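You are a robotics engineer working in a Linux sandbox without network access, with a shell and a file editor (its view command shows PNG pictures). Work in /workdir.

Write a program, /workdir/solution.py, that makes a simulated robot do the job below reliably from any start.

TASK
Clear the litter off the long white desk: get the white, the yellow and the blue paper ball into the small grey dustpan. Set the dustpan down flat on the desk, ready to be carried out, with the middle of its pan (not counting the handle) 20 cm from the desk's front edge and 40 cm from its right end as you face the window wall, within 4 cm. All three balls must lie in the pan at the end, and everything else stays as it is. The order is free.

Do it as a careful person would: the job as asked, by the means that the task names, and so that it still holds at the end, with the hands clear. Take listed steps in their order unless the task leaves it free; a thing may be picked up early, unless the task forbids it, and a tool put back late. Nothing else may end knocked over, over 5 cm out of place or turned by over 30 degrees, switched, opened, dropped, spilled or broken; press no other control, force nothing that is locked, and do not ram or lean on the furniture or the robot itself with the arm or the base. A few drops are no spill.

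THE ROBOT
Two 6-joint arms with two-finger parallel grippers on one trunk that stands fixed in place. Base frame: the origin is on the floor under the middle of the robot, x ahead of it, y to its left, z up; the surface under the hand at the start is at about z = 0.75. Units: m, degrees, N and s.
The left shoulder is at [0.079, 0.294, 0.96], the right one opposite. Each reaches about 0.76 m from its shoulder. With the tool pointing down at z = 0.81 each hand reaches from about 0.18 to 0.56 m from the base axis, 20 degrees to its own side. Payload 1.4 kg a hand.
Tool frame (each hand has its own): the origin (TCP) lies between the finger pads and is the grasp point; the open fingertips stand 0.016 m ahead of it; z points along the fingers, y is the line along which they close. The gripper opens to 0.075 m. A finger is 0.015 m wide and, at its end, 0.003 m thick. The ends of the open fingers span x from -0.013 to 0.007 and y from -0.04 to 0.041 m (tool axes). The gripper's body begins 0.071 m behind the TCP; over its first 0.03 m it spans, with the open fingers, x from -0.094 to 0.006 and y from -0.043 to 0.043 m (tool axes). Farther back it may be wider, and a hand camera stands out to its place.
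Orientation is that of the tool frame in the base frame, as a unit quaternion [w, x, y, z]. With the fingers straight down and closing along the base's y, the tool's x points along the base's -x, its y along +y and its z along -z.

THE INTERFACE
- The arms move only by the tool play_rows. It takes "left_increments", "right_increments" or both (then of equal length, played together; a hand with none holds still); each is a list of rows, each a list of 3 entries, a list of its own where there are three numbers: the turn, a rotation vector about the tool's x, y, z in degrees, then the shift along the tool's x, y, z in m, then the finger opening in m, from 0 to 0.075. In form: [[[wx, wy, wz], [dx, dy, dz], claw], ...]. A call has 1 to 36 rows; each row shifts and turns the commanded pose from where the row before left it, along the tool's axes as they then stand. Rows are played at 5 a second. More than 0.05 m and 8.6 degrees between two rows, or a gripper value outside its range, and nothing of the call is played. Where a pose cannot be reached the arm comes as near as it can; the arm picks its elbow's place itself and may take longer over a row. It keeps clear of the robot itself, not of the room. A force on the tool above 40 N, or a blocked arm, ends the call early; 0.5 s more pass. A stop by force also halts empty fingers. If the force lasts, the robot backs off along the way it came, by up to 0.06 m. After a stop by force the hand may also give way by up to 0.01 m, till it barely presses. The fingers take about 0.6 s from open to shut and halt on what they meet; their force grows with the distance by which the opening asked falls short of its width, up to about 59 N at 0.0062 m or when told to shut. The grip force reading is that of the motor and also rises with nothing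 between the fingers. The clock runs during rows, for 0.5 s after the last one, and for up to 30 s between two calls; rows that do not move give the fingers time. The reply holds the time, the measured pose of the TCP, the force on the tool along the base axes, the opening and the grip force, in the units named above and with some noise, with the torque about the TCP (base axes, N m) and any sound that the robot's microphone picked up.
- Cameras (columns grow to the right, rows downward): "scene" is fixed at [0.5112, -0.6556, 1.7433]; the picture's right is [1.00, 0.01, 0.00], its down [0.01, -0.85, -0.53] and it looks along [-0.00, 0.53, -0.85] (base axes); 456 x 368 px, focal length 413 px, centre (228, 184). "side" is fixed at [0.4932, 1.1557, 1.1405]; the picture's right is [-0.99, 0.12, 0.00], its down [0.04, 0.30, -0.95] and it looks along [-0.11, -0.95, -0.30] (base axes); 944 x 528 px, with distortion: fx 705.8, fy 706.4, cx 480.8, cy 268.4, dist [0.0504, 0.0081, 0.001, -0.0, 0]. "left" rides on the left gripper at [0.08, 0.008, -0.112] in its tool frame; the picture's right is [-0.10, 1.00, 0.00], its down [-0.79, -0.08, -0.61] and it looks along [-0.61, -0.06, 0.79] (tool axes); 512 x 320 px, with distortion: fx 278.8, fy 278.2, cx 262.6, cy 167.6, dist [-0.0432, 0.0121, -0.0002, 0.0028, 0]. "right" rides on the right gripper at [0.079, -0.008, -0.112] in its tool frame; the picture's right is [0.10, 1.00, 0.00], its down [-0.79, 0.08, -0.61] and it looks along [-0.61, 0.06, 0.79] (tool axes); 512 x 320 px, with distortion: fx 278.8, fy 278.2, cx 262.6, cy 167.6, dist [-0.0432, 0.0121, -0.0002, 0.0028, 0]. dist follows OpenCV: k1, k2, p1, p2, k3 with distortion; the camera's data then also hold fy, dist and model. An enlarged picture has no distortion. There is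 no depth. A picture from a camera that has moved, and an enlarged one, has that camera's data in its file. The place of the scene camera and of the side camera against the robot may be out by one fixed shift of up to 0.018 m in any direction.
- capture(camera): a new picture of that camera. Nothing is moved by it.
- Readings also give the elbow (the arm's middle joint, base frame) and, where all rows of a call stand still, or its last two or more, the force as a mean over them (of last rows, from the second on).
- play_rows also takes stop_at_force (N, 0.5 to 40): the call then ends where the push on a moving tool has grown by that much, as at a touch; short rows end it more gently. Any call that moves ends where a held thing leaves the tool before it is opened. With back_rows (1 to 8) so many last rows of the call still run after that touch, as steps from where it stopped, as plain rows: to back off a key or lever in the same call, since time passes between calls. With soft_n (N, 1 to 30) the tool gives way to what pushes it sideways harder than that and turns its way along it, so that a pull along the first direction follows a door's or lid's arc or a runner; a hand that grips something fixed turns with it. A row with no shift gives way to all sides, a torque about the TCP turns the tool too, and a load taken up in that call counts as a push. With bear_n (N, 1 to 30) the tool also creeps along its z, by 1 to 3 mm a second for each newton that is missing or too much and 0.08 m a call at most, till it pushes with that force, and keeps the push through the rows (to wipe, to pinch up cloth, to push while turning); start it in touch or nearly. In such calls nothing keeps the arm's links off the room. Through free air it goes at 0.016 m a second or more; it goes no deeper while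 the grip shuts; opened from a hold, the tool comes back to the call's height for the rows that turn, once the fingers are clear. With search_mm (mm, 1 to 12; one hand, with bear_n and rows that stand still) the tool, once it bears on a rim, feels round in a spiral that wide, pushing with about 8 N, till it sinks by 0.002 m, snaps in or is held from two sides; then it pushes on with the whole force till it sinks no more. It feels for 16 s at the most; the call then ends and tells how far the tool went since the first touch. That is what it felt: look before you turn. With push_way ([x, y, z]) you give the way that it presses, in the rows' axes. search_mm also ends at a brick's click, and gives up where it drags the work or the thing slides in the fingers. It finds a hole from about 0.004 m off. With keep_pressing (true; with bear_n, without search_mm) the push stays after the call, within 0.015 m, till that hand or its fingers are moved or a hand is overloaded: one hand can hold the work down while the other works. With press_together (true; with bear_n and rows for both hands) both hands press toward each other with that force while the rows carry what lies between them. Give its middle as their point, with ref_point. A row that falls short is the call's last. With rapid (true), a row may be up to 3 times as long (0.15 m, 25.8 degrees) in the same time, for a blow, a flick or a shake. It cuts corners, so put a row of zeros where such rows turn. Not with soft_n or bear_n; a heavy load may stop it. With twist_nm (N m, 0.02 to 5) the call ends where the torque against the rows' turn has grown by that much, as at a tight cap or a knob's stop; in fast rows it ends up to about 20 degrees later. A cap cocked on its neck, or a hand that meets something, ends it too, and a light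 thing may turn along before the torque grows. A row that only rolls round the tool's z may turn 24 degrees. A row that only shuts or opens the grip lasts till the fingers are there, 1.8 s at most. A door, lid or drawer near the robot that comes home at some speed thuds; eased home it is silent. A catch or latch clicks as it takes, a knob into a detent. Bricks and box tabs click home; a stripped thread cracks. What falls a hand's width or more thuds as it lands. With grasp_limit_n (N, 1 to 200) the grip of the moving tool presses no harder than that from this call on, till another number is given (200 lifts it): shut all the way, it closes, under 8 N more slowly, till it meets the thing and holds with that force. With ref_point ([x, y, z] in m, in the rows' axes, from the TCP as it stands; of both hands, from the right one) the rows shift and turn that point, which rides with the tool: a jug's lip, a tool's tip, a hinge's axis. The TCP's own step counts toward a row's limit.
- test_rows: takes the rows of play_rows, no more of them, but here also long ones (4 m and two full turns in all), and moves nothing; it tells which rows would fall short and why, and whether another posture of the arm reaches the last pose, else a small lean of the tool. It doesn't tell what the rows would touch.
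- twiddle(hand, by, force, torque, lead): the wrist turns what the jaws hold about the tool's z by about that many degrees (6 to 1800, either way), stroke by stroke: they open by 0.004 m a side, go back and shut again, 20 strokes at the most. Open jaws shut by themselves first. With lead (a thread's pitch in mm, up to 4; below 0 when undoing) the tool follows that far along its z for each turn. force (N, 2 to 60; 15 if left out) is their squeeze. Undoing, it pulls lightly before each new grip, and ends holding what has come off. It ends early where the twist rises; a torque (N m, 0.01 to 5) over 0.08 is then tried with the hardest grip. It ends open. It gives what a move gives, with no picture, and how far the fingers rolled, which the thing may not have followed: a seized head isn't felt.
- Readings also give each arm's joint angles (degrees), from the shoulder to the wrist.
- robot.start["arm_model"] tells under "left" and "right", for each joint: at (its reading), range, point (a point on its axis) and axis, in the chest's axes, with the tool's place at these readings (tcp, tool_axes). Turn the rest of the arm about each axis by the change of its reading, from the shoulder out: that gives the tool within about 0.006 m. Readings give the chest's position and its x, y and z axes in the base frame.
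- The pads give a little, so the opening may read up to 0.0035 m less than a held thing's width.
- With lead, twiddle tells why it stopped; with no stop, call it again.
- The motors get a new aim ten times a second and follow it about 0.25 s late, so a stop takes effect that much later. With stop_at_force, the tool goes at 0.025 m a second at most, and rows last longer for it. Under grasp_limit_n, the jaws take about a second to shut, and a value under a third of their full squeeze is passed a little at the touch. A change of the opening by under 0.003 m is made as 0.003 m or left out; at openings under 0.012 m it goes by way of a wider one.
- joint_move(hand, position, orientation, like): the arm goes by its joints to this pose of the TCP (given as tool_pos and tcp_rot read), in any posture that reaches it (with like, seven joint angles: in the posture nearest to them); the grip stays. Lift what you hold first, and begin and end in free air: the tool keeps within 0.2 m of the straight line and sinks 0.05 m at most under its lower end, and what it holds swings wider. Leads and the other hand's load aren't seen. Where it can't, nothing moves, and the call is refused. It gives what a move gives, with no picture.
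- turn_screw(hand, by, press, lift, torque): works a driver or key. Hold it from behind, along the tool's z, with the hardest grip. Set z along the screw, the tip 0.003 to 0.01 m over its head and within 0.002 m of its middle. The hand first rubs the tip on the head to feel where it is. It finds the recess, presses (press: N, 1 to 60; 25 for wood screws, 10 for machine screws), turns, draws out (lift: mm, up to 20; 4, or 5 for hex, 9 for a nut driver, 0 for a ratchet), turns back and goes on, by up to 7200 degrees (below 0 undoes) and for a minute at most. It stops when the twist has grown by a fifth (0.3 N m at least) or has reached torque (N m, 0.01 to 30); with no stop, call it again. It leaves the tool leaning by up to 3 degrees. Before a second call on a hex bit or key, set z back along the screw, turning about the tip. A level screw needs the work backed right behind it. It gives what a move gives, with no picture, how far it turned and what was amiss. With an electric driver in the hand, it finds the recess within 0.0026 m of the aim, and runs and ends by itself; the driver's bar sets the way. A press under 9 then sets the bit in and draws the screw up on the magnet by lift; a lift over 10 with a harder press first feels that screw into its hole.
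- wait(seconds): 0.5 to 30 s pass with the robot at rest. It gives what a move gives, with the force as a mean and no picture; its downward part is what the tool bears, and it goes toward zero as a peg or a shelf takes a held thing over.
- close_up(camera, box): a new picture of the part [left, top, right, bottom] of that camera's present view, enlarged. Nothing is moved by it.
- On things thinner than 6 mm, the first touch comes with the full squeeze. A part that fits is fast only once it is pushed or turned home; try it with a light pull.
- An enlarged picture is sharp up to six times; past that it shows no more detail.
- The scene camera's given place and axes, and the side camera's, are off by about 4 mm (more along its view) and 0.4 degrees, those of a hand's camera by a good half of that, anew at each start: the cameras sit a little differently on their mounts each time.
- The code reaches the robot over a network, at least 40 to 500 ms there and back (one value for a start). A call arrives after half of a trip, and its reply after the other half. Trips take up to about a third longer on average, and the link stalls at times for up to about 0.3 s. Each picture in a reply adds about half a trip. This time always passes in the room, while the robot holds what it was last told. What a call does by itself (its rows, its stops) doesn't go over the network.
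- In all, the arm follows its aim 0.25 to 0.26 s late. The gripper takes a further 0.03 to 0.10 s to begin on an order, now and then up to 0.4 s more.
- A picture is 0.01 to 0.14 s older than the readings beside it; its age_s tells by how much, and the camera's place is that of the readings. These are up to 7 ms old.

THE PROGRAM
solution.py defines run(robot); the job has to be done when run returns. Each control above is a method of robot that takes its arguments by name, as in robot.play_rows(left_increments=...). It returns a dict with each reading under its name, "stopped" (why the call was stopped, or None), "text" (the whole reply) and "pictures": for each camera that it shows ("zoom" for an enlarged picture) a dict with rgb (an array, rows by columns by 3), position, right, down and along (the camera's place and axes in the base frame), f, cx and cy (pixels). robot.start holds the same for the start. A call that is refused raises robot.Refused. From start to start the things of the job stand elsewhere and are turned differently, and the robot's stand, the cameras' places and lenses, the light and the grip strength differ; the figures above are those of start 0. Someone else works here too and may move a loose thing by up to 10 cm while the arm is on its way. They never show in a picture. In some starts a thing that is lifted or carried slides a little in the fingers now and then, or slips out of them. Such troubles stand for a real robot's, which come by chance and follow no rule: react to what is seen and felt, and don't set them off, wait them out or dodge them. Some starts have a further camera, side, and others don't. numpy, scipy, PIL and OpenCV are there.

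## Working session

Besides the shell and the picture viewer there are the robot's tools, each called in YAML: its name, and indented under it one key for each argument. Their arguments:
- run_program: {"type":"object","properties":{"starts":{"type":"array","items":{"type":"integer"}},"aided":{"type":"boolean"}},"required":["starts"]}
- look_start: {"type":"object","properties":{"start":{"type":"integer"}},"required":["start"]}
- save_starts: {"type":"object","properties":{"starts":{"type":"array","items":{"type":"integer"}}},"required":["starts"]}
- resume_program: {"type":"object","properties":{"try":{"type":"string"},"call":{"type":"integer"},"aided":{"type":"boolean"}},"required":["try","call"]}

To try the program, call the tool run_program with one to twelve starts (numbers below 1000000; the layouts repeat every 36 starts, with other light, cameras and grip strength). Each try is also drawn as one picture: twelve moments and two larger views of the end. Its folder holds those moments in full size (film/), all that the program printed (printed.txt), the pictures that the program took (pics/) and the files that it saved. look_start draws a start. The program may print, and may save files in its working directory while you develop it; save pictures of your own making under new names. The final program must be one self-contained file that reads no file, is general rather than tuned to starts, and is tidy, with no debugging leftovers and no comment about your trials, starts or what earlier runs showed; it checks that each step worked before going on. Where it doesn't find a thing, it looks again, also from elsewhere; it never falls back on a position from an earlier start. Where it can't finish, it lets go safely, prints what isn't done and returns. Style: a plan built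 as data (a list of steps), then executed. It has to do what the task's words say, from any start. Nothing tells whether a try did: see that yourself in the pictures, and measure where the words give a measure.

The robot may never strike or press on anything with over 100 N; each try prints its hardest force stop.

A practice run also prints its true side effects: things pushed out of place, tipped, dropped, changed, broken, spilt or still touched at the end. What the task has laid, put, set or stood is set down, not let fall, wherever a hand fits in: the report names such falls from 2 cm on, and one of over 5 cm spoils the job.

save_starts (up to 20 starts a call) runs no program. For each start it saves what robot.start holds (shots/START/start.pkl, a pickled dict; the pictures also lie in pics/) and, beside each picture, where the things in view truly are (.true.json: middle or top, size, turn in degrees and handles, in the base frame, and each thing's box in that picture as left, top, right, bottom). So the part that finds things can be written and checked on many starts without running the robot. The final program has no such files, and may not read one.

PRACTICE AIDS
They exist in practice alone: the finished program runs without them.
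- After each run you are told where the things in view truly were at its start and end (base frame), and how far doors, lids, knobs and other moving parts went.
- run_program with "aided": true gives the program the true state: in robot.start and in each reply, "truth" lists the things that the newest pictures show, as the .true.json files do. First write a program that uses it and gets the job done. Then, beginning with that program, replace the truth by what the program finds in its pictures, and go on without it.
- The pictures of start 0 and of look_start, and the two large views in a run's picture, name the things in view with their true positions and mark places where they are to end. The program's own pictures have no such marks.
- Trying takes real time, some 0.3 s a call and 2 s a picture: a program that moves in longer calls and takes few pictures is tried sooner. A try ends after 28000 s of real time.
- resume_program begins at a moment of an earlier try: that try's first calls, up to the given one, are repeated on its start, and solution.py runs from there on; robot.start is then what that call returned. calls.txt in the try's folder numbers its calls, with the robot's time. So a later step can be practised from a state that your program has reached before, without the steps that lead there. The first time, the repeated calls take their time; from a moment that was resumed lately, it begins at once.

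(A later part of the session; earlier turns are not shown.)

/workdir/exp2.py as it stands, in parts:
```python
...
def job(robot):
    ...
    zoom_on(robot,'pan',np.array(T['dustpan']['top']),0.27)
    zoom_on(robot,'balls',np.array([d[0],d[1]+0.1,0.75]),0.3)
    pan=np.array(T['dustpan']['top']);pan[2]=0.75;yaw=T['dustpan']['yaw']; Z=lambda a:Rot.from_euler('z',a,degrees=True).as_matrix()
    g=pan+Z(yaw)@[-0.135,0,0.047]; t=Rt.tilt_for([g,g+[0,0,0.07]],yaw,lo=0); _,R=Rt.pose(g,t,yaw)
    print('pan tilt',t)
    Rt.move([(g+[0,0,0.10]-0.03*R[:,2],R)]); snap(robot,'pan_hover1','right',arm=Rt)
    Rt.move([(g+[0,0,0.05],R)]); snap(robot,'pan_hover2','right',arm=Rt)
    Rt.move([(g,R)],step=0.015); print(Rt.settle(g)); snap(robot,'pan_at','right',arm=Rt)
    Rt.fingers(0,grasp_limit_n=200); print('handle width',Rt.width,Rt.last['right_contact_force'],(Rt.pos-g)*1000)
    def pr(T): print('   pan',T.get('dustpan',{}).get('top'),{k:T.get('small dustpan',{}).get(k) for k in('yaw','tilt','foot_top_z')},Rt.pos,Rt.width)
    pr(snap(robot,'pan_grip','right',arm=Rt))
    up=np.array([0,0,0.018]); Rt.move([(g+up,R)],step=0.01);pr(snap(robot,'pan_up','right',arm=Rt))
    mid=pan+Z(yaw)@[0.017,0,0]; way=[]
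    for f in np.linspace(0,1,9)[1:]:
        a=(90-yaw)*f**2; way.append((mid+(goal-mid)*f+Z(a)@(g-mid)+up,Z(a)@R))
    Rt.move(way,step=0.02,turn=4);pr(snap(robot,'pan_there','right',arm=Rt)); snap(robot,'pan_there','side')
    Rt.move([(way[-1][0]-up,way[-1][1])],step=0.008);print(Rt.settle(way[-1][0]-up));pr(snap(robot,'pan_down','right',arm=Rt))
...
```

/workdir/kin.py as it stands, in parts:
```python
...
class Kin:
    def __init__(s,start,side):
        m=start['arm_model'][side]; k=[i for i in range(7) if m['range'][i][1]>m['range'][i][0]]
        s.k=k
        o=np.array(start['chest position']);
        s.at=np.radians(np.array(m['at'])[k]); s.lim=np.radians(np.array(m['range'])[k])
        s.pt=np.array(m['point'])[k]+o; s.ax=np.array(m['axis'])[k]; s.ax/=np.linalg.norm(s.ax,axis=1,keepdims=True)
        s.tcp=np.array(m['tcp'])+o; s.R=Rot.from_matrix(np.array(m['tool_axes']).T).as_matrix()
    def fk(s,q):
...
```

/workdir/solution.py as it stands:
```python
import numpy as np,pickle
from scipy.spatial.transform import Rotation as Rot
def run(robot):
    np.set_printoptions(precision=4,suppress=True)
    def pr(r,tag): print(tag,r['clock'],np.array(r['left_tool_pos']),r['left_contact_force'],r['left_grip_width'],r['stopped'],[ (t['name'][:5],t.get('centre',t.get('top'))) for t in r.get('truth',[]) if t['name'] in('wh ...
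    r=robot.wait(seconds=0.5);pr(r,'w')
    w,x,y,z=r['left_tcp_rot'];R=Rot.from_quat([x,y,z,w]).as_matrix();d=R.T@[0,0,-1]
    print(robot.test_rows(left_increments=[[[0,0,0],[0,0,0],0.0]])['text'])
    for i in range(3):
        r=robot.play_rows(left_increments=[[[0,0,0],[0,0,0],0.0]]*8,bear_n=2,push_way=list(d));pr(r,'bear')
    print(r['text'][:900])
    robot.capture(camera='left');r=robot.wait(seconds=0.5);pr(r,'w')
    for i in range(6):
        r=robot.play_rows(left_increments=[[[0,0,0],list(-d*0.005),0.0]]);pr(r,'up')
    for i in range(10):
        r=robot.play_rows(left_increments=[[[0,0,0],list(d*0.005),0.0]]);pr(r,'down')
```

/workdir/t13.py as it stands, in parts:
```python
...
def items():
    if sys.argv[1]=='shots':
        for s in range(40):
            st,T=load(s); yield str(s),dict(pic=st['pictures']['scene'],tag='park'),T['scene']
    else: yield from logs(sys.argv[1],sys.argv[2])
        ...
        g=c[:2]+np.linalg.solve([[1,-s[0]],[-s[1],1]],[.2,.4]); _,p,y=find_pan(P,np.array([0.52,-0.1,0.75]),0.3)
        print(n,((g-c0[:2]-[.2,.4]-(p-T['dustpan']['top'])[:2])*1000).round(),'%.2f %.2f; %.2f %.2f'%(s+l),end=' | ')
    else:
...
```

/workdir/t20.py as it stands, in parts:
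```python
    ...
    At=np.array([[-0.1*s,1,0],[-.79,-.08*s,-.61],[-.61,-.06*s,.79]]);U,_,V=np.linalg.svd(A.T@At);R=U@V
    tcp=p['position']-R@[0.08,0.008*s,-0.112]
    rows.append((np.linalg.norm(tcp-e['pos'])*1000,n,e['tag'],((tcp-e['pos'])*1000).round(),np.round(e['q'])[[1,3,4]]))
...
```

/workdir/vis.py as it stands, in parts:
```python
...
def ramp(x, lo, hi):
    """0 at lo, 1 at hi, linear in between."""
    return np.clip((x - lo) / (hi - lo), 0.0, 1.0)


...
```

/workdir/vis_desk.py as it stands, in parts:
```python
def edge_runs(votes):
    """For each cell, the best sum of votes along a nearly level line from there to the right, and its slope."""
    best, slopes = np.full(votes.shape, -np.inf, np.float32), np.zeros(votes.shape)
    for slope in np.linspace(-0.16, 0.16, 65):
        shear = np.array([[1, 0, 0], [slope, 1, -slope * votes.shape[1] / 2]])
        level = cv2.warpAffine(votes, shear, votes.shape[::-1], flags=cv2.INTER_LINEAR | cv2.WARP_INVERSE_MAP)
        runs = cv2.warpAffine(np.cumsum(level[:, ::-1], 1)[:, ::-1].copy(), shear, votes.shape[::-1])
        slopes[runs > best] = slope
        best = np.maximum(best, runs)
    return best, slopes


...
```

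```bash
cd /workdir && cat > src.py <<'E'
"""Sets a dustpan at its place on the desk and puts three paper balls into it.

The right hand carries the pan by its handle and leaves it with its mouth toward the litter. Each ball is then
picked up by the nearer hand and set down inside. The scene camera finds things and checks the results; the hand
cameras guide the last centimetres and stand in where the scene camera sees nothing.
"""
from collections import Counter, namedtuple
from functools import partial

import cv2
import numpy as np
from scipy.optimize import least_squares
from scipy.spatial.transform import Rotation as Rot

UP = np.array([0.0, 0.0, 1.0])
DESK_Z = 0.75
FROM_FRONT, FROM_END = 0.20, 0.40
COLOURS = ("white", "yellow", "blue")
BALL_R = 0.018
BALL_Z = DESK_Z + 0.016
OPEN = 0.075

# The pan's frame: origin on the desk under its floor, x toward the lip. Wire models hold the left half.
PAN_WIRES = [((-0.083, 0.000, 0.047), (-0.083, 0.119, 0.047)), ((-0.083, 0.119, 0.047), (-0.032, 0.120, 0.047)),
             ((-0.032, 0.120, 0.047), (0.122, 0.122, 0.008)), ((0.134, 0.000, 0.000), (0.134, 0.119, 0.000)),
             ((0.092, 0.000, 0.008), (0.092, 0.115, 0.008)), ((-0.090, 0.010, 0.047), (-0.200, 0.011, 0.047))]
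PAN_MIDDLE = np.array([0.010, 0.0, 0.0])
PAN_GRIP = np.array([-0.130, 0.0, 0.0])
PAN_GATE = np.array([0.190, 0.0, 0.0])
PAN_SPOTS = np.array([[0.025, -0.045, 0.0], [-0.015, 0.025, 0.0], [0.032, 0.060, 0.0]])
PAN_YAW = 90.0
GRIP_HEIGHT = 0.041
# The handle and the back wall beside it, about PAN_GRIP.
HANDLE_WIRES = [((0.047, 0.012, 0.047), (0.047, 0.050, 0.047)), ((0.049, 0.012, 0.000), (0.049, 0.050, 0.000)),
                ((0.040, 0.010, 0.047), (-0.065, 0.011, 0.047))]

Fit = namedtuple("Fit", "score place yaw")
Corner = namedtuple("Corner", "place slopes lengths")
Sighting = namedtuple("Sighting", "score place ray contrast")
Step = namedtuple("Step", "aim done act tries")


class Setback(Exception):
    """An action did not go as meant; the hand is to let go and the desk to be surveyed anew."""


def ramp(x, lo, hi):
    """0 at lo, 1 at hi, linear in between."""
    return np.clip((x - lo) / (hi - lo), 0.0, 1.0)


def turn(degrees):
    return Rot.from_euler("z", degrees, degrees=True).as_matrix()


def wrap(degrees):
    return (degrees + 180) % 360 - 180


def apart(a, b):
    """The level distance between two points."""
    return float(np.hypot(a[0] - b[0], a[1] - b[1]))


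def at_height(point, z):
    return np.array([point[0], point[1], z])


# ---------------------------------------------------------------------------------------------------- seeing

def blur(image, sigma):
    return cv2.GaussianBlur(image, (0, 0), sigma)


class Picture:
    """A picture with its camera's geometry. Colours are kept as ratios to the desk's own."""

    def __init__(self, data, shift=0.0, hidden=()):
        self.position = np.array(data["position"], float) + shift
        self.axes = np.array([data["right"], data["down"], data["along"]], float)
        self.focal = np.array([data["f"], data.get("fy", data["f"])], float)
        self.centre = np.array([data["cx"], data["cy"]], float) - 0.5
        self.dist = np.array(data.get("dist", np.zeros(5)), float)
        rgb = np.asarray(data["rgb"], np.float32) + 4
        self.size = np.array(rgb.shape[1::-1])
        self.clear = np.ones(rgb.shape[:2], np.float32)
        for hull in hidden:
            cv2.fillConvexPoly(self.clear, cv2.convexHull(self.pixels(hull).astype(np.int32)), 0.0)
        pale = rgb[(rgb.min(2) > 0.65 * rgb.max(2)) & (self.clear > 0)][::7]
        desk = np.median(pale[pale[:, 1] >= np.median(pale[:, 1])], axis=0) if len(pale) else np.float32(255)
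        self.ratio = rgb / desk

    def pixels(self, points):
        c = (np.asarray(points, float) - self.position) @ self.axes.T
        x, y = np.moveaxis(c[..., :2] / np.maximum(c[..., 2:], 1e-3), -1, 0)
        k1, k2, p1, p2, k3 = self.dist
        r2 = np.minimum(x * x + y * y, 2.0)
        gain = 1 + r2 * (k1 + r2 * (k2 + r2 * k3))
        bent = np.stack([x * gain + 2 * p1 * x * y + p2 * (r2 + 2 * x * x),
                         y * gain + 2 * p2 * x * y + p1 * (r2 + 2 * y * y)], -1)
        return bent * self.focal + self.centre

    def ray(self, pixel):
        flat = cv2.undistortPoints(((pixel - self.centre) / self.focal).reshape(1, 1, 2), np.eye(3), self.dist)
        ray = np.append(flat, 1.0) @ self.axes
        return ray / np.linalg.norm(ray)

    def on_plane(self, ray, z):
        return self.position + ray * (z - self.position[2]) / min(ray[2], -0.02)

    def box(self, point, reach):
        """The part (left, top, right, bottom) that shows a point's surroundings, or None."""
        middle = self.pixels(point)
        half = reach * self.focal[0] / max((point - self.position) @ self.axes[2], 0.05)
        low, high = np.maximum(middle - half, 0).astype(int), np.minimum(middle + half, self.size).astype(int)
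        return low.tolist() + high.tolist() if (high - low).min() > 24 else None

    def top_view(self, xs, ys, z):
        """The picture laid onto a level plane (rows: x, columns: y), as log colours and edges.

        An edge is a complex number x + iy of size 0 to 1 that points to the lighter side.
        """
        where = self.pixels(np.stack(np.broadcast_arrays(xs[:, None], ys[None, :], z), -1)).astype(np.float32)
        colour = np.log(blur(self.ratio, 0.9))
        light = np.ascontiguousarray(colour[..., 1])
        steep = np.hypot(cv2.Sobel(light, -1, 1, 0), cv2.Sobel(light, -1, 0, 1)) / 8
        grain = np.median(steep[self.clear > 0])
        strength = (ramp(steep, grain, 2 * grain + 0.035) * self.clear).astype(np.float32)
        strength[[0, 1, -2, -1]] = strength[:, [0, 1, -2, -1]] = 0
        colour = cv2.remap(colour, where, None, cv2.INTER_LINEAR, borderMode=cv2.BORDER_REPLICATE)
        rise_x, rise_y = np.gradient(colour[..., 1])
        rise = rise_x + 1j * rise_y
        return colour, cv2.remap(strength, where, None, cv2.INTER_LINEAR) * rise / (np.abs(rise) + 1e-6)


def match_wires(picture, wires, near, reach, yaws, cell):
    """Slides and turns a wire model over the desk and gives its best fit to the picture's edges."""
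    points, headings = [], []
    for a, b in np.concatenate([np.array(wires) * [1, mirror, 1] for mirror in (1, -1)]):
        count = max(2, round(np.linalg.norm(b - a) / (4.5 * cell)))
        points += [a + (b - a) * (i + 0.5) / count for i in range(count)]
        headings += [np.arctan2(b[1] - a[1], b[0] - a[0])] * count
    points, headings, storey = np.array(points), np.array(headings), 0.0078
    levels = np.round(points[:, 2] / storey).astype(int)
    n, rim = int(reach / cell), int(np.linalg.norm(points, axis=1).max() / cell) + 2
    steps = np.arange(-n - rim, n + rim + 1) * cell
    fields = {}
    for level in set(levels):
        edges = picture.top_view(near[0] + steps, near[1] + steps, DESK_Z + level * storey)[1]
        lines = -edges ** 2 / (np.abs(edges) + 1e-6)
        fields[level] = [blur(part.astype(np.float32), 0.8) for part in (lines.real, lines.imag)]
    fits = []
    for yaw in yaws:
        score = np.zeros((2 * n + 1, 2 * n + 1), np.float32)
        cells = np.round(points @ turn(yaw).T / cell).astype(int) + rim
        for (i, j, _), level, angle in zip(cells, levels, 2 * (headings + np.radians(yaw))):
            for field, weight in zip(fields[level], (np.cos(angle), np.sin(angle))):
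                score += np.float32(weight) * field[i:i + 2 * n + 1, j:j + 2 * n + 1]
        i, j = np.unravel_index(score.argmax(), score.shape)
        place = at_height(near, DESK_Z) + cell * np.array([i - n, j - n, 0])
        fits.append(Fit(float(score[i, j]) / len(points), place, yaw))
    return max(fits, key=lambda fit: fit.score)


def find_pan(picture, near, reach):
    rough = match_wires(picture, PAN_WIRES, near, reach, range(-180, 180, 4), 0.0035)
    return match_wires(picture, PAN_WIRES, rough.place, 0.015, rough.yaw + np.arange(-4, 4.1, 0.5), 0.0015)


def edge_runs(votes):
    """For each cell, the best sum of votes along a nearly level line from there to the right, and its slope."""
    best, slopes = np.full(votes.shape, -np.inf, np.float32), np.zeros(votes.shape)
    for slope in np.linspace(-0.16, 0.16, 64):
        shear = np.array([[1, 0, 0], [slope, 1, -slope * votes.shape[1] / 2]])
        level = cv2.warpAffine(votes, shear, votes.shape[::-1], flags=cv2.INTER_LINEAR | cv2.WARP_INVERSE_MAP)
        runs = cv2.warpAffine(np.cumsum(level[:, ::-1], 1)[:, ::-1].copy(), shear, votes.shape[::-1])
        slopes[runs > best] = slope
        best = np.maximum(best, runs)
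    return best, slopes


def find_corner(picture, x_range, y_range, cell):
    """The desk's front right corner, with the slopes and the seen lengths of its front edge and its end."""
    xs, ys = np.arange(*x_range, cell), np.arange(*y_range, cell)
    colour, edges = picture.top_view(xs, ys, DESK_Z)
    white = ramp(colour[..., 1], -1.1, -0.6) * ramp(np.abs(colour[..., 0] - colour[..., 2]), 0.3, 0.2)
    bare = blur((white * (1 - np.abs(edges))).astype(np.float32), 1.5)
    inset = round(0.018 / cell)
    runs = []
    for rise, desk in ((edges.real, bare), (edges.imag.T, bare.T)):
        votes = blur((np.maximum(rise, 0) ** 2 * np.roll(desk, -inset, 0)).astype(np.float32), 0.8)
        runs.append(edge_runs(cell * (votes - 0.12 * np.roll(desk, inset, 0) - 0.03)))
    (front, front_slopes), (end, end_slopes) = runs
    i, j = np.unravel_index((front + end.T).argmax(), front.shape)
    return Corner(np.array([xs[i], ys[j], DESK_Z]), (front_slopes[i, j], end_slopes[j, i]), (front[i, j], end[j, i]))


def disc(radius, inner=-1.0):
    """A filter that takes the mean over a disc or ring."""
    n = int(np.ceil(radius)) + 1
    r = np.hypot(*np.mgrid[-n:n + 1, -n:n + 1])
    kernel = (ramp(r, radius + 0.5, radius - 0.5) * ramp(r, inner - 0.5, inner + 0.5)).astype(np.float32)
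    return lambda image: cv2.filter2D(image.astype(np.float32), -1, kernel / kernel.sum(),
                                      borderType=cv2.BORDER_CONSTANT)


def paper_map(ratio, colour):
    """How much each pixel looks like crumpled paper of a colour (0 to 1), its creases' run and its lightness."""
    log = np.log(blur(np.maximum(ratio, 0.01), 0.7))
    light, red, blue = log[..., 1], blur(log[..., 0] - log[..., 1], 0.8), blur(log[..., 2] - log[..., 1], 0.8)
    fine = light - blur(light, 2.5)
    slope = (cv2.Sobel(fine, -1, 1, 0) + 1j * cv2.Sobel(fine, -1, 0, 1)) / 8
    floor = np.clip(2 * np.percentile(np.abs(slope), 25), 0.014, 0.022)
    creases = ramp(np.abs(slope), floor, floor + 0.012).astype(np.float32)
    run = creases * np.exp(2j * np.angle(slope))
    creases = cv2.morphologyEx(creases, cv2.MORPH_CLOSE, cv2.getStructuringElement(cv2.MORPH_ELLIPSE, (5, 5)))
    if colour == "yellow":
        hue = ramp(blue, -0.28, -0.45) * ramp(red, -0.04, 0.04) * ramp(red, 0.32, 0.22)
    elif colour == "blue":
        hue = ramp(blue - red, 0.07, 0.16) * ramp(blue - red, 0.62, 0.45) * ramp(blue, -0.02, 0.03)
    else:
        hue = ramp(blue - red, 0.13, 0.06) * ramp(blue - red, -0.24, -0.14) * ramp(np.abs(red + blue), 0.2, 0.1)
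        hue = cv2.erode((hue * ramp(light, -1.25, -0.85)).astype(np.float32), np.ones((3, 3)))
    return hue * ramp(light, -1.7, -1.3) * creases, run, light


def find_balls(picture, colour, near, reach):
    """Ball-sized round patches of crumpled paper within reach of a point, the best first."""
    box = picture.box(near, reach + 4 * BALL_R)
    if box is None:
        return []
    radius = BALL_R * picture.focal[0] / np.linalg.norm(near - picture.position)
    scale = min(14.0 / radius, 1.8)
    ratio, clear = (cv2.resize(image[box[1]:box[3], box[0]:box[2]], None, fx=scale, fy=scale,
                               interpolation=cv2.INTER_AREA if scale < 1 else cv2.INTER_CUBIC)
                    for image in (picture.ratio, picture.clear))
    paper, run, light = paper_map(ratio, colour)
    paper = paper * np.clip(clear, 0, 1)
    rows, cols = np.mgrid[:paper.shape[0], :paper.shape[1]]
    found = []
    for size in radius * scale * 1.17 ** np.arange(-2, 4):
        core, whole, ring = disc(0.9 * size), disc(1.15 * size), disc(1.7 * size, 1.2 * size)
        one_way = np.hypot(core(run.real), core(run.imag)) / (core(np.abs(run)) + 1e-3)
        score = (core(paper) - ring(paper)) * ramp(one_way, 0.6, 0.3)
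        contrast, moments = core(light) - ring(light), np.dstack([whole(paper * k) for k in (cols, rows, 1)])
        for v, u in zip(*np.nonzero((score > 0.3) & (score == cv2.dilate(score, np.ones((9, 9)))))):
            ray = picture.ray((moments[v, u, :2] / moments[v, u, 2] + 0.5) / scale - 0.5 + box[:2])
            if np.linalg.norm(np.cross(near - picture.position, ray)) < reach:
                place = picture.on_plane(ray, near[2])
                distance = np.linalg.norm((near if reach < 0.1 else place) - picture.position)
                across = size / scale * distance / picture.focal[0] / BALL_R
                fitting = ramp(across, 0.65, 0.85) * ramp(across, 1.9, 1.5)
                found.append(Sighting(float(score[v, u] * fitting), place, ray, float(contrast[v, u])))
    return sorted(found, key=lambda sighting: -sighting.score)


def triangulate(views, guess):
    """Where a ball lies by the arm's readings, and how the hand is turned against them.

    Each view holds the hand's position and axes as read, and the camera's place and ray in those axes. Also gives
    how far the last ray passes from the ball.
    """
    def misses(ball, skew):
        back = Rot.from_rotvec(-skew).as_matrix()
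        return [np.cross(back @ rot.T @ (ball - pos) - eye, ray) for pos, rot, eye, ray in views]

    def residuals(x):
        weighed = [miss / (0.0008 + 0.012 * np.linalg.norm(guess - view[0]))
                   for miss, view in zip(misses(x[:3], x[3:]), views)]
        return np.concatenate(weighed + [(x[:3] - at_height(guess, BALL_Z)) / [0.03, 0.03, 0.011], x[3:] / 0.055])

    x = least_squares(residuals, np.append(guess, np.zeros(3)), x_scale=0.01).x
    return x[:3], Rot.from_rotvec(x[3:]).as_matrix(), np.linalg.norm(misses(x[:3], x[3:])[-1])


# ---------------------------------------------------------------------------------------------------- moving

def attitude(azimuth, tilt, yaw=None):
    """Tool axes with the fingers leaning outward along an azimuth, and rolled so that the hand faces a yaw."""
    roll = 0.0 if yaw is None else yaw - azimuth
    return Rot.from_euler("ZYZ", [azimuth, -tilt, roll], degrees=True).as_matrix() @ np.diag([-1.0, 1.0, -1.0])


def tilt_of(rot):
    return np.degrees(np.arccos(np.clip(-rot[2, 2], -1, 1)))


class Arm:
    """One arm. Its rows are relative, so it keeps account of the commanded pose (aim, aim_rot)."""

    def __init__(self, robot, side):
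        self.robot, self.side, self.outward = robot, side, 1 if side == "left" else -1
        model, chest = robot.start["arm_model"][side], np.array(robot.start["chest position"])
        joints = [i for i, (low, high) in enumerate(model["range"]) if high > low]
        self.rest, self.limits = (np.radians(np.array(model[key])[joints]) for key in ("at", "range"))
        self.pivots, self.axes = np.array(model["point"])[joints] + chest, np.array(model["axis"])[joints]
        self.rest_pos = np.array(model["tcp"]) + chest
        self.rest_rot = Rot.from_matrix(np.array(model["tool_axes"]).T).as_matrix()
        self.base = self.pivots[0]
        self.read(robot.start)
        self.aim, self.aim_rot, self.opening, self.parked = self.pos, self.rot, OPEN, False
        self.eye = self.rot.T @ (robot.start["pictures"][side]["position"] - self.pos)

    def read(self, reply):
        self.pos = np.array(reply[f"{self.side}_tool_pos"])
        self.rot = Rot.from_quat(np.roll(reply[f"{self.side}_tcp_rot"], -1)).as_matrix()
        self.width, self.joints = reply[f"{self.side}_grip_width"], reply[f"{self.side}_joint angles"]

    def azimuth(self, point):
        return np.degrees(np.arctan2(point[1] - self.base[1], point[0] - self.base[0]))

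    def elbow_bend(self, pos, rot):
        """The elbow's angle in degrees at a pose, 0 where the pose is out of reach."""
        angles = self.rest.copy()
        for _ in range(60):
            spin, shift, pivots, axes = np.eye(3), np.zeros(3), [], []
            for axis, pivot, angle in zip(self.axes, self.pivots, angles - self.rest):
                pivots.append(spin @ pivot + shift)
                axes.append(spin @ axis)
                joint = Rot.from_rotvec(axis * angle).as_matrix()
                spin, shift = spin @ joint, shift + spin @ (pivot - joint @ pivot)
            tool = spin @ self.rest_pos + shift
            error = np.append(pos - tool, 0.3 * Rot.from_matrix(rot @ (spin @ self.rest_rot).T).as_rotvec())
            if np.linalg.norm(error) < 5e-4:
                return np.degrees(angles[2])
            jacobian = np.vstack([np.cross(axes, tool - np.array(pivots)).T, 0.3 * np.array(axes).T])
            change = jacobian.T @ np.linalg.solve(jacobian @ jacobian.T + 1e-4 * np.eye(6), error)
            angles = np.clip(angles + change * min(1, 0.3 / np.abs(change).max()), *(self.limits + [0.03, -0.03]).T)
        return 0.0

    def least_tilt(self, points, bend, yaw=None):
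        """The least tilt at which the hand gets to all the points with the elbow bent that far."""
        for tilt in range(0, 58, 2):
            if all(self.elbow_bend(p, attitude(self.azimuth(points[0]), tilt, yaw)) > bend for p in points):
                return tilt
        return 58

    def ball_attitude(self, point, lean):
        """Tool axes for a ball: tilted till the elbow is well bent, but with the hand's camera clear of the desk.

        lean is by how much the hand is truly tilted farther than it reads.
        """
        wanted = max(self.least_tilt([point], 48) + 4 + max(-lean, 0), 14)
        return attitude(self.azimuth(point), max(min(wanted, 51 - lean), self.least_tilt([point], 30)))

    def play(self, rows, **options):
        self.parked = False
        for first in range(0, len(rows), 36):
            reply = self.robot.play_rows(**{f"{self.side}_increments": rows[first:first + 36]}, **options)
            self.read(reply)
            if reply["stopped"]:
                self.aim, self.aim_rot = self.pos, self.rot
                raise Setback(reply["stopped"])
            if any("out of reach" in key for key in reply):
                note("   reach", [v for k, v in reply.items() if "out of reach" in k])  #DBG
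                self.aim, self.aim_rot = self.pos, self.rot

    def still_rows(self, count):
        return [[[0, 0, 0], [0, 0, 0], self.opening]] * count

    def move(self, *poses, step=0.04):
        """Goes straight from pose to pose, by a step a row."""
        rows = []
        for pos, rot in poses:
            way, swing = pos - self.aim, Rot.from_matrix(self.aim_rot.T @ rot).as_rotvec(degrees=True)
            count = int(np.ceil(max(np.linalg.norm(way) / step, np.linalg.norm(swing) / min(8, 200 * step), 1)))
            for i in range(count):
                axes = self.aim_rot @ Rot.from_rotvec(swing * i / count, degrees=True).as_matrix()
                rows.append([(swing / count).tolist(), (axes.T @ way / count).tolist(), self.opening])
            self.aim, self.aim_rot = pos, rot
        self.play(rows + self.still_rows(1))

    def settle(self, pos, rot, within=0.0025, step=0.012):
        """Brings the readings to a pose, making up for the joints' lag by a bounded lead."""
        for _ in range(4):
            lead = self.aim - self.pos
            self.move((pos + lead * min(1, 0.03 / (np.linalg.norm(lead) + 1e-6)), rot), step=step)
            if np.linalg.norm(self.pos - pos) < within:
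                break
        note("   settle", mm(self.pos - pos), mm(self.aim - pos), np.round(self.joints)[[1, 3, 4]])  #DBG

    def fingers(self, opening, **options):
        self.opening = min(opening, OPEN)
        self.play(self.still_rows(2), **options)

    def touch_down(self):
        """Lowers what the hand holds till the desk or the pan bears it."""
        for _ in range(3):
            before = self.pos
            self.play(self.still_rows(10), bear_n=2, push_way=(self.aim_rot.T @ -UP).tolist())
            self.aim = self.aim + self.pos - before
            note("   down", mm(self.pos - before), mm(self.pos[2] - DESK_Z))  #DBG
            if before[2] - self.pos[2] < 0.012:
                break

    def let_go(self, by):
        """Opens the fingers and lifts them straight off."""
        self.fingers(self.width + by)
        self.move((at_height(self.aim, self.pos[2] + 0.06), self.aim_rot), step=0.015)

    def park(self):
        """Folds the arm to its side, out of the scene camera's way, and puts its account right."""
        if self.parked:
            return
        azimuth = 52 * self.outward
        pos, rot = at_height(self.base + turn(azimuth) @ [0.28, 0, 0], DESK_Z + 0.22), attitude(azimuth, 15)
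        self.move((at_height(self.aim, max(self.aim[2], DESK_Z + 0.12)) - 0.03 * self.aim_rot[:, 2], self.aim_rot))
        self.opening = OPEN
        self.move((pos, rot), step=0.048)
        self.read(self.robot.joint_move(hand=self.side, position=pos.tolist(), like=list(self.joints),
                                        orientation=np.roll(Rot.from_matrix(rot).as_quat(), 1).tolist()))
        self.aim, self.aim_rot, self.parked = pos, rot, True

    def recover(self):
        """Sets down whatever the hand still holds and parks."""
        for _ in range(3):
            try:
                if self.opening == 0:
                    if self.width > 0.01:
                        self.touch_down()
                    self.let_go(0.025)
                return self.park()
            except (Setback, self.robot.Refused) as trouble:
                print(f"The {self.side} arm is held up: {trouble}")

    def look(self):
        """A picture of the hand's camera, taken at rest, with the gripper masked."""
        for _ in range(5):
            data = self.robot.capture(camera=self.side)["pictures"][self.side]
            if np.linalg.norm(self.pos + self.rot @ self.eye - data["position"]) < 0.0015:
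                break
            note("   moving", mm(self.pos + self.rot @ self.eye - data["position"]))  #DBG
            self.read(self.robot.wait(seconds=0.5))
        finger = np.array([[0.010, -0.002, 0.020], [0.010, 0.008, 0.020], [-0.020, -0.003, 0.016],
                           [-0.050, -0.004, -0.070], [0.008, -0.004, -0.070], [0.011, 0.026, -0.065],
                           [-0.030, 0.026, -0.070]]) + [0, self.width / 2, 0]
        body = np.array([[x, y, -0.07] for x in (-0.03, 0.015) for y in (-0.062, 0.0, 0.062)])
        return Picture(data, hidden=[self.pos + part @ self.rot.T for part in (finger, finger * [1, -1, 1], body)])

    def look_outs(self):
        """Pictures of the desk before this arm from above, each with a point in its middle."""
        for x, y, tilt in ((0.27, 0.13, 8), (0.31, 0.19, 28), (0.31, 0.05, 28)):
            pos = at_height(self.base + [x, -self.outward * y, 0], DESK_Z + 0.21)
            self.move((pos, attitude(0, tilt)), step=0.048)
            picture = self.look()
            yield picture, picture.on_plane(picture.ray(picture.size * [0.5, 0.33]), BALL_Z)


# ---------------------------------------------------------------------------------------------------- the job

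class Job:
    """What is known of the desk, the checks on it and the actions. All places are as the arms read them."""

    def __init__(self, robot):
        self.robot = robot
        self.left, self.right = self.arms = Arm(robot, "left"), Arm(robot, "right")
        self.scene_shift = np.zeros(3)
        self.scene = self.pan = self.corner = self.corner_by_hand = None
        self.pan_in_scene = False
        self.close_ups, self.inside = {}, {}
        self.misses = {colour: [] for colour in COLOURS}
        self.slack = 0.012

    def scene_picture(self):
        return Picture(self.robot.capture(camera="scene")["pictures"]["scene"], self.scene_shift)

    def close_up(self, point, reach):
        """The scene camera's enlarged picture of a place, taken once a survey; None if it is out of view."""
        box = self.scene.box(point, reach)
        if box is not None and tuple(box) not in self.close_ups:
            data = self.robot.close_up(camera="scene", box=box)["pictures"]["zoom"]
            self.close_ups[tuple(box)] = Picture(data, self.scene_shift)
        return box and self.close_ups[tuple(box)]

    def pan_point(self, local):
        return self.pan.place + turn(self.pan.yaw) @ local

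    def in_pan_frame(self, point):
        return (point - self.pan.place) @ turn(self.pan.yaw)

    def on_pan_floor(self, point):
        x, y, _ = self.in_pan_frame(point)
        return -0.085 < x < 0.062 and abs(y) < 0.115

    def nearer_arm(self, point):
        return min(self.arms, key=lambda arm: apart(point, arm.base))

    def park(self):
        for arm in self.arms:
            arm.recover()

    def survey(self):
        """With both arms out of the way: finds the desk's corner, the pan and the balls in it."""
        self.park()
        self.scene, self.close_ups, self.inside = self.scene_picture(), {}, {}
        if self.corner is None or not self.corner_in_scene():
            self.corner = find_corner(self.scene, (0.05, 0.85), (-0.9, 0.5), 0.003)
            note("corner", mm(self.corner.place), np.round(self.corner.slopes, 3), np.round(self.corner.lengths, 2))  #DBG
        if not self.corner_in_scene() and self.corner_by_hand is None:
            self.corner_by_hand = self.look_at_corner()
        middle = np.array([0.52, -0.1, DESK_Z])
        self.pan = find_pan(self.scene, middle, 0.35)
        self.pan_in_scene = self.pan.score > 0.5
        note("pan %.2f" % self.pan.score, mm(self.pan.place), self.pan.yaw)  #DBG
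        if not self.pan_in_scene:
            fits = [find_pan(picture, middle, 0.35) for picture, _ in self.right.look_outs()]
            self.park()
            self.pan = max(fits + [self.pan], key=lambda fit: fit.score)
            if self.pan.score < 0.28:
                self.pan = None
                return
        self.inside = self.balls_in(self.close_up(self.pan.place, 0.22))

    def corner_in_scene(self):
        return min(self.corner.lengths) > 0.22

    def look_at_corner(self):
        """The desk's corner as the right hand sees it, first from high up and then from close above; or None."""
        arm = self.right
        for start in ([0.17, -0.21, 0], [0.21, -0.28, 0], [0.15, -0.17, 0]):
            pos = at_height(arm.base + start, DESK_Z + 0.21)
            for _ in range(2):
                arm.move((pos, attitude(0, 0)))
                corner = find_corner(arm.look(), (0.05, 0.65), (-0.85, -0.25), 0.002)
                note("hand corner", mm(corner.place), np.round(corner.slopes, 3), np.round(corner.lengths, 2))  #DBG
                if corner.lengths[1] < 0.08 or not 0.18 < apart(corner.place, arm.base) < 0.48:
                    break
                if pos[2] < DESK_Z + 0.1 and apart(corner.place, pos) < 0.06:
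                    self.park()
                    return corner
                pos = corner.place + [0.02, 0.0, 0.085]
        self.park()
        return None

    def goal(self):
        """Where the pan's middle is to be, or None if the desk's edges are not known."""
        (x, y, z), (front, end), lengths = self.corner
        if not self.corner_in_scene():
            if self.corner_by_hand is None:
                return None
            by_hand = self.corner_by_hand
            if lengths[0] > 0.22:
                x, y, end = x + front * (by_hand.place[1] - y), by_hand.place[1], -front
            else:
                (x, y, z), (front, end), _ = by_hand
        dx, dy = np.linalg.solve([[1, -front], [-end, 1]], [FROM_FRONT, FROM_END])
        return np.array([x + dx, y + dy, z])

    def balls_in(self, picture):
        """The places of the balls that a picture shows on the pan's floor, by colour."""
        inside = {}
        for colour in COLOURS if picture else ():
            for seen in find_balls(picture, colour, at_height(self.pan.place, BALL_Z + 0.004), 0.15):
                stands_out = colour != "white" or seen.contrast > 0.15
                if seen.score > 0.45 and stands_out and self.on_pan_floor(seen.place):
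                    note("  in pan", colour, "%.2f %.2f" % (seen.score, seen.contrast), mm(self.in_pan_frame(seen.place)))  #DBG
                    inside[colour] = seen.place
                    break
        return inside

    def desk_views(self, with_hands):
        """Pictures of the desk within reach, from ever other places, each with a point in its middle."""
        for y in (0.16, -0.2):
            middle = np.array([0.53, y, BALL_Z])
            picture = self.close_up(middle, 0.3)
            if picture:
                yield picture, middle
        for arm in self.arms if with_hands else ():
            yield from arm.look_outs()
            arm.park()

    def locate_ball(self, colour, with_hands=True):
        """Where a ball lies outside the pan, or None."""
        best_score, best = 0.5, None
        for picture, middle in self.desk_views(with_hands):
            for seen in find_balls(picture, colour, middle, 0.45):
                x, y, _ = self.in_pan_frame(seen.place)
                if seen.place[0] < 0.2 or self.on_pan_floor(seen.place) or (-0.24 < x < 0 and abs(y) < 0.04):
                    continue
                score = seen.score * ramp(apart(seen.place, self.nearer_arm(seen.place).base), 0.82, 0.68)
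                score *= 0.85 ** sum(apart(seen.place, miss) < 0.04 for miss in self.misses[colour])
                if score > best_score:
                    best_score, best = score, seen.place
            note(" seek", colour, "%.2f" % best_score, None if best is None else mm(best))  #DBG
            if best_score > 0.76:
                break
        return best

    def nearest_first(self):
        """The colours in an order in which the hand need not reach over a ball."""
        def distance(colour):
            place = self.locate_ball(colour, with_hands=False) if self.pan else None
            return np.inf if place is None else apart(place, self.nearer_arm(place).base)

        return sorted(COLOURS, key=distance)

    def pan_in_place(self):
        goal = self.goal()
        if self.pan is None or goal is None:
            return False
        note("pan off", mm(self.pan_point(PAN_MIDDLE) - goal))  #DBG
        if apart(self.pan_point(PAN_MIDDLE), goal) > self.slack or abs(wrap(self.pan.yaw - PAN_YAW)) > 20:
            return False
        self.slack = max(self.slack, 0.018)
        return True

    def ball_in_pan(self, colour):
        return colour in self.inside

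    def grip_handle(self):
        """Finds the handle with the right hand's camera and takes it; gives the yaw at which the hand sees it."""
        arm, expected = self.right, self.pan_point(PAN_GRIP)
        handle, lift = self.pan._replace(place=expected), GRIP_HEIGHT * UP
        tilt = arm.least_tilt([expected + lift, expected + lift + 0.1 * UP], 45, self.pan.yaw)
        for height, reach in ((0.11, 0.11), (0.05, 0.035)):
            rot = attitude(arm.azimuth(expected), tilt, handle.yaw)
            arm.move((handle.place + lift + height * (0.6 * UP - 0.4 * rot[:, 2]) + 0.015 * rot[:, 0], rot))
            handle = match_wires(arm.look(), HANDLE_WIRES, handle.place, reach, handle.yaw + np.arange(-16, 17), 0.001)
            note(" handle %.2f" % handle.score, mm(handle.place - expected), handle.yaw - self.pan.yaw, "tilt", tilt)  #DBG
            if handle.score < 0.35 or apart(handle.place, expected) > (0.055 if self.pan_in_scene else 0.11):
                raise Setback("the dustpan's handle is not where it was")
        if self.pan_in_scene:
            self.scene_shift = self.scene_shift + handle.place - expected
            self.corner = self.corner._replace(place=self.corner.place + handle.place - expected)
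        rot = attitude(arm.azimuth(expected), tilt, handle.yaw)
        arm.settle(handle.place + lift - 0.04 * rot[:, 2], rot, within=0.006)
        arm.settle(handle.place + lift, rot, within=0.004)
        arm.fingers(0, grasp_limit_n=200)
        note(" handle width", mm(arm.width), mm(arm.pos - handle.place))  #DBG
        if not 0.016 < arm.width < 0.036:
            raise Setback("the fingers missed the dustpan's handle")
        return handle, tilt

    def move_pan(self):
        """Carries the pan just over the desk, turning it late on the way and bringing the hand upright."""
        if self.pan is None or self.goal() is None:
            raise Setback("the dustpan or the desk's corner is not in sight")
        arm, lever = self.right, PAN_GRIP - PAN_MIDDLE
        handle, tilt = self.grip_handle()
        middle = at_height(handle.place - turn(self.pan.yaw) @ lever, arm.pos[2])
        way, swing = at_height(self.goal() - middle, 0), wrap(PAN_YAW - self.pan.yaw)
        poses = []
        for part in np.linspace(0, 1, 9):
            pos = middle + part * way + turn(self.pan.yaw + swing * part ** 2) @ lever + 0.014 * UP
            poses.append((pos, attitude(arm.azimuth(pos), tilt * (1 - part), handle.yaw + swing * part ** 2)))
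        arm.move(*poses, step=0.015)
        pos, rot = poses[-1]
        arm.settle(pos - 0.007 * UP, rot, within=0.004)
        arm.touch_down()
        arm.let_go(OPEN)
        self.slack = min(self.slack + 0.002, 0.022)

    def grip_ball(self, arm, colour, guess):
        """Closes in on a ball along the fingers, looking from four places, and takes it; gives the hand's lean."""
        ball, views, lean = guess, [], -2.0
        rot, arm.opening = arm.ball_attitude(ball, lean), 0.061
        if arm.parked:
            arm.move((at_height(ball - 0.19 * rot[:, 2], DESK_Z + 0.19), rot), step=0.048)
        for offset, reach in (((0.025, 0.0, -0.16), 0.065), ((0.0, 0.03, -0.095), 0.035),
                              ((0.0, -0.03, -0.095), 0.025), ((0.0, 0.0, -0.045), 0.02)):
            if len(views) < 3:
                arm.move((ball + rot @ offset, rot), step=0.025)
            else:
                rot = arm.ball_attitude(ball, lean)
                arm.settle(ball + rot @ offset + 0.005 * UP, rot, within=0.005)
            picture = arm.look()
            found = find_balls(picture, colour, ball, reach)
            if not found or found[0].score < 0.42:
                note("  lost", found and found[0].score)  #DBG
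                self.misses[colour].append(guess)
                raise Setback(f"the {colour} ball is not where it was")
            views.append((arm.pos, arm.rot, (picture.position - arm.pos) @ arm.rot, found[0].ray @ arm.rot))
            ball, skew, miss = triangulate(views, guess)
            lean = tilt_of(arm.rot @ skew) - tilt_of(arm.rot)
            note("  view %.2f" % found[0].score, mm(ball), "lean %.1f miss %.1f tilt %.0f" % (lean, miss * 1000, tilt_of(arm.rot)), mm(arm.pos - arm.aim))  #DBG
            if miss > 0.008:
                raise Setback(f"the {colour} ball has moved")
        arm.settle(ball + 0.002 * UP + 0.005 * at_height(rot[:, 2], 0), rot)
        arm.fingers(0, grasp_limit_n=15)
        note(" ball width", mm(arm.width))  #DBG
        if not 0.014 < arm.width < 0.048:
            self.misses[colour].append(guess)
            raise Setback(f"the fingers missed the {colour} ball")
        return lean

    def free_spot(self):
        """The first spot on the pan's floor with no ball near it, else the freest."""
        def room(spot):
            return min([0.045] + [apart(self.pan_point(spot), ball) for ball in self.inside.values()])

        return max(PAN_SPOTS, key=room)

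    def collect(self, colour):
        """Picks a ball up, carries it low through the pan's mouth and sets it down."""
        guess = self.locate_ball(colour) if self.pan else None
        if guess is None:
            raise Setback(f"the {colour} ball or the dustpan is not in sight")
        arm, spot = self.nearer_arm(guess), self.free_spot()
        (self.right if arm is self.left else self.left).park()
        lean = self.grip_ball(arm, colour, guess)
        height = 0.045 if self.in_pan_frame(arm.pos)[0] > 0.05 else 0.08
        lifted = arm.pos + height * UP - 0.03 * at_height(arm.rot[:, 2], 0)
        gate = at_height(self.pan_point(PAN_GATE + [0, spot[1] / 2, 0]), BALL_Z + height)
        arm.move((lifted + 0.008 * UP, arm.aim_rot), step=0.015)
        arm.move((gate + 0.008 * UP, arm.ball_attitude(gate, lean)), step=0.025)
        pan = find_pan(self.scene_picture(), self.pan.place, 0.14)
        note(" pan at gate %.2f" % pan.score, mm(pan.place - self.pan.place), mm(arm.pos - gate))  #DBG
        if pan.score > 0.55:
            self.pan = pan
        above = at_height(self.pan_point(spot), BALL_Z + 0.034)
        arm.settle(above, arm.ball_attitude(above, lean), within=0.007, step=0.025)
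        if arm.width < 0.01:
            raise Setback(f"the {colour} ball has slipped out")
        arm.touch_down()
        arm.let_go(0.016)


def execute(job, plan):
    """Takes up the first step that is not done, and surveys the desk after each action, till none is left."""
    tried = Counter()
    while True:
        step = next((step for step in plan if tried[step.aim] < step.tries and not step.done()), None)
        if step is None:
            return
        tried[step.aim] += 1
        note("==", step.aim)  #DBG
        try:
            step.act()
        except (Setback, job.robot.Refused) as trouble:
            print(f"Setback: {trouble}")
        job.survey()


def run(robot):
    job = Job(robot)
    job.survey()
    plan = [Step("set the dustpan at its place", job.pan_in_place, job.move_pan, 8)]
    plan += [Step(f"put the {colour} ball into the dustpan", partial(job.ball_in_pan, colour),
                  partial(job.collect, colour), 6) for colour in job.nearest_first()]
    execute(job, plan)
    undone = [step.aim for step in plan if not step.done()]
    print("Not done: " + "; ".join(undone) if undone else "Done.")
E
cat > build.py <<'E'
import sys
s=open('src.py').read()
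if len(sys.argv)>1 and sys.argv[1]=='final':
    s=''.join(l for l in s.splitlines(True) if '#DBG' not in l)
else:
    s+='''

def mm(v):
    return np.round(np.asarray(v) * 1000).astype(int)


def note(*a):
    with open("notes.txt", "a") as f:
        print(*a, file=f)


_print = print


def print(*a, **k):
    _print(*a, **k)
    if "file" not in k:
        note("PRINT", *a)
'''
open('solution.py','w').write(s)
E
python build.py && python -c "import solution"
```

```text
(no output)
```

run_program:
  starts: [0,28]

```text
start 0: the program ran to its end; ended at 188 s after 115 calls; force stops 0; side effects: none; picture: runs/011_start0/film.png
truly, at the start (base frame, m): white paper ball middle [0.48, 0.173, 0.766], turned 51.0 degrees; dustpan top [0.549, -0.102, 0.755], turned 6.0 degrees; yellow paper ball middle [0.611, 0.077, 0.766], turned -23.0 degrees; blue paper ball middle [0.628, 0.182, 0.766], turned 180.0 degrees; small dustpan middle [0.511, -0.106, 0.782], turned 6.0 degrees; long desk top top [0.57, 0.08, 0.75], turned -90.0 degrees; sponge middle [0.66, 0.31, 0.766]; yellow dust cloth middle [0.565, 0.465, 0.751], its own corners [[0.461, 0.554, 0.751], [0.474, 0.367, 0.751], [0.66, 0.385, 0.758], [0.649, 0.569, 0.751]], 96% lying open; spray cleaner trigger middle [0.696, 0.427, 0.975], turned to -0.0 degrees (shut 0.0, open 20.0)
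truly, at the end (base frame, m): white paper ball middle [0.438, -0.097, 0.77], turned -31.0 degrees; dustpan top [0.397, -0.116, 0.755], turned 90.0 degrees; yellow paper ball middle [0.326, -0.09, 0.77], turned -59.0 degrees; blue paper ball middle [0.364, -0.132, 0.769], turned 131.0 degrees; small dustpan middle [0.397, -0.154, 0.782], turned 90.0 degrees; long desk top top [0.57, 0.08, 0.75], turned -90.0 degrees; yellow dust cloth middle [0.565, 0.465, 0.751], its own corners [[0.461, 0.554, 0.751], [0.474, 0.367, 0.751], [0.66, 0.385, 0.758], [0.649, 0.569, 0.751]], 96% lying open
truly, parts that move: spray cleaner trigger turns from 0 (shut) to 20 (open) degrees: -0 at the start, -0 to -0 on the way, -0 at the end; desk fan speed dial turns from 0 (shut) to 120 (open) degrees: 0 at the start, 0 to 0 on the way, 0 at the end; desk lamp switch slides from 0 (shut) to 2 (open) mm: -0 at the start, -0 to -0 on the way, -0 at the end; desk fan vanes turns from 0 (shut) to 180 (open) degrees: 0 at the start, 0 to 0 on the way, 0 at the end
Setback: stopped in row 6 (left hand): the held thing left the tool; the commanded pose is now the measured one
Done.

start 28: the program ran to its end; ended at 592 s after 340 calls; force stops 4, the hardest at 40 N; side effects: none; picture: runs/011_start28/film.png
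truly, at the start (base frame, m): white paper ball middle [0.532, 0.23, 0.766], turned 133.0 degrees; dustpan top [0.488, -0.175, 0.755], turned -13.0 degrees; yellow paper ball middle [0.586, 0.089, 0.766], turned -79.0 degrees; blue paper ball middle [0.7, 0.119, 0.766], turned 113.0 degrees; small dustpan middle [0.451, -0.167, 0.782], turned -13.0 degrees; long desk top top [0.57, 0.03, 0.75], turned -90.0 degrees; yellow dust cloth middle [0.565, 0.415, 0.751], its own corners [[0.461, 0.504, 0.751], [0.474, 0.317, 0.751], [0.66, 0.335, 0.758], [0.649, 0.519, 0.751]], 96% lying open; spray cleaner trigger middle [0.696, 0.378, 0.975], turned to -0.0 degrees (shut 0.0, open 20.0)
truly, at the end (base frame, m): white paper ball middle [0.457, -0.126, 0.77], turned 121.0 degrees; dustpan top [0.402, -0.17, 0.755], turned 91.0 degrees; yellow paper ball middle [0.38, -0.161, 0.77], turned -61.0 degrees; blue paper ball middle [0.655, 0.135, 0.766], turned 72.0 degrees; small dustpan middle [0.403, -0.208, 0.782], turned 91.0 degrees; long desk top top [0.57, 0.03, 0.75], turned -90.0 degrees; yellow dust cloth middle [0.565, 0.415, 0.751], its own corners [[0.461, 0.504, 0.751], [0.474, 0.317, 0.751], [0.66, 0.335, 0.758], [0.649, 0.519, 0.751]], 96% lying open
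truly, parts that move: spray cleaner trigger turns from 0 (shut) to 20 (open) degrees: -0 at the start, -0 to -0 on the way, -0 at the end; desk fan speed dial turns from 0 (shut) to 120 (open) degrees: 0 at the start, 0 to 0 on the way, 0 at the end; desk fan vanes turns from 0 (shut) to 180 (open) degrees: 0 at the start, 0 to 0 on the way, 0 at the end; blue chest top drawer slides from 0 (shut) to 280 (open) mm: 0 at the start, 0 to 0 on the way, 0 at the end; desk lamp switch slides from 0 (shut) to 2 (open) mm: -0 at the start, -0 to -0 on the way, -0 at the end
Setback: stopped in row 2 (left hand): the force on the tool passed its limit at 40 N (the readings are from after the stop); the commanded pose is now the measured one
Setback: the fingers missed the yellow ball
Setback: the fingers missed the blue ball
Setback: the fingers missed the blue ball
Setback: the fingers missed the blue ball
Setback: stopped in row 5 (left hand): the force on the tool passed its limit at 40 N (the readings are from after the stop); the commanded pose is now the measured one
Setback: stopped in row 5 (left hand): the force on the tool passed its limit at 40 N (the readings are from after the stop); the commanded pose is now the measured one
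Setback: stopped in row 3 (left hand): the force on the tool passed its limit at 40 N (the readings are from after the stop); the commanded pose is now the measured one
Not done: put the blue ball into the dustpan
```

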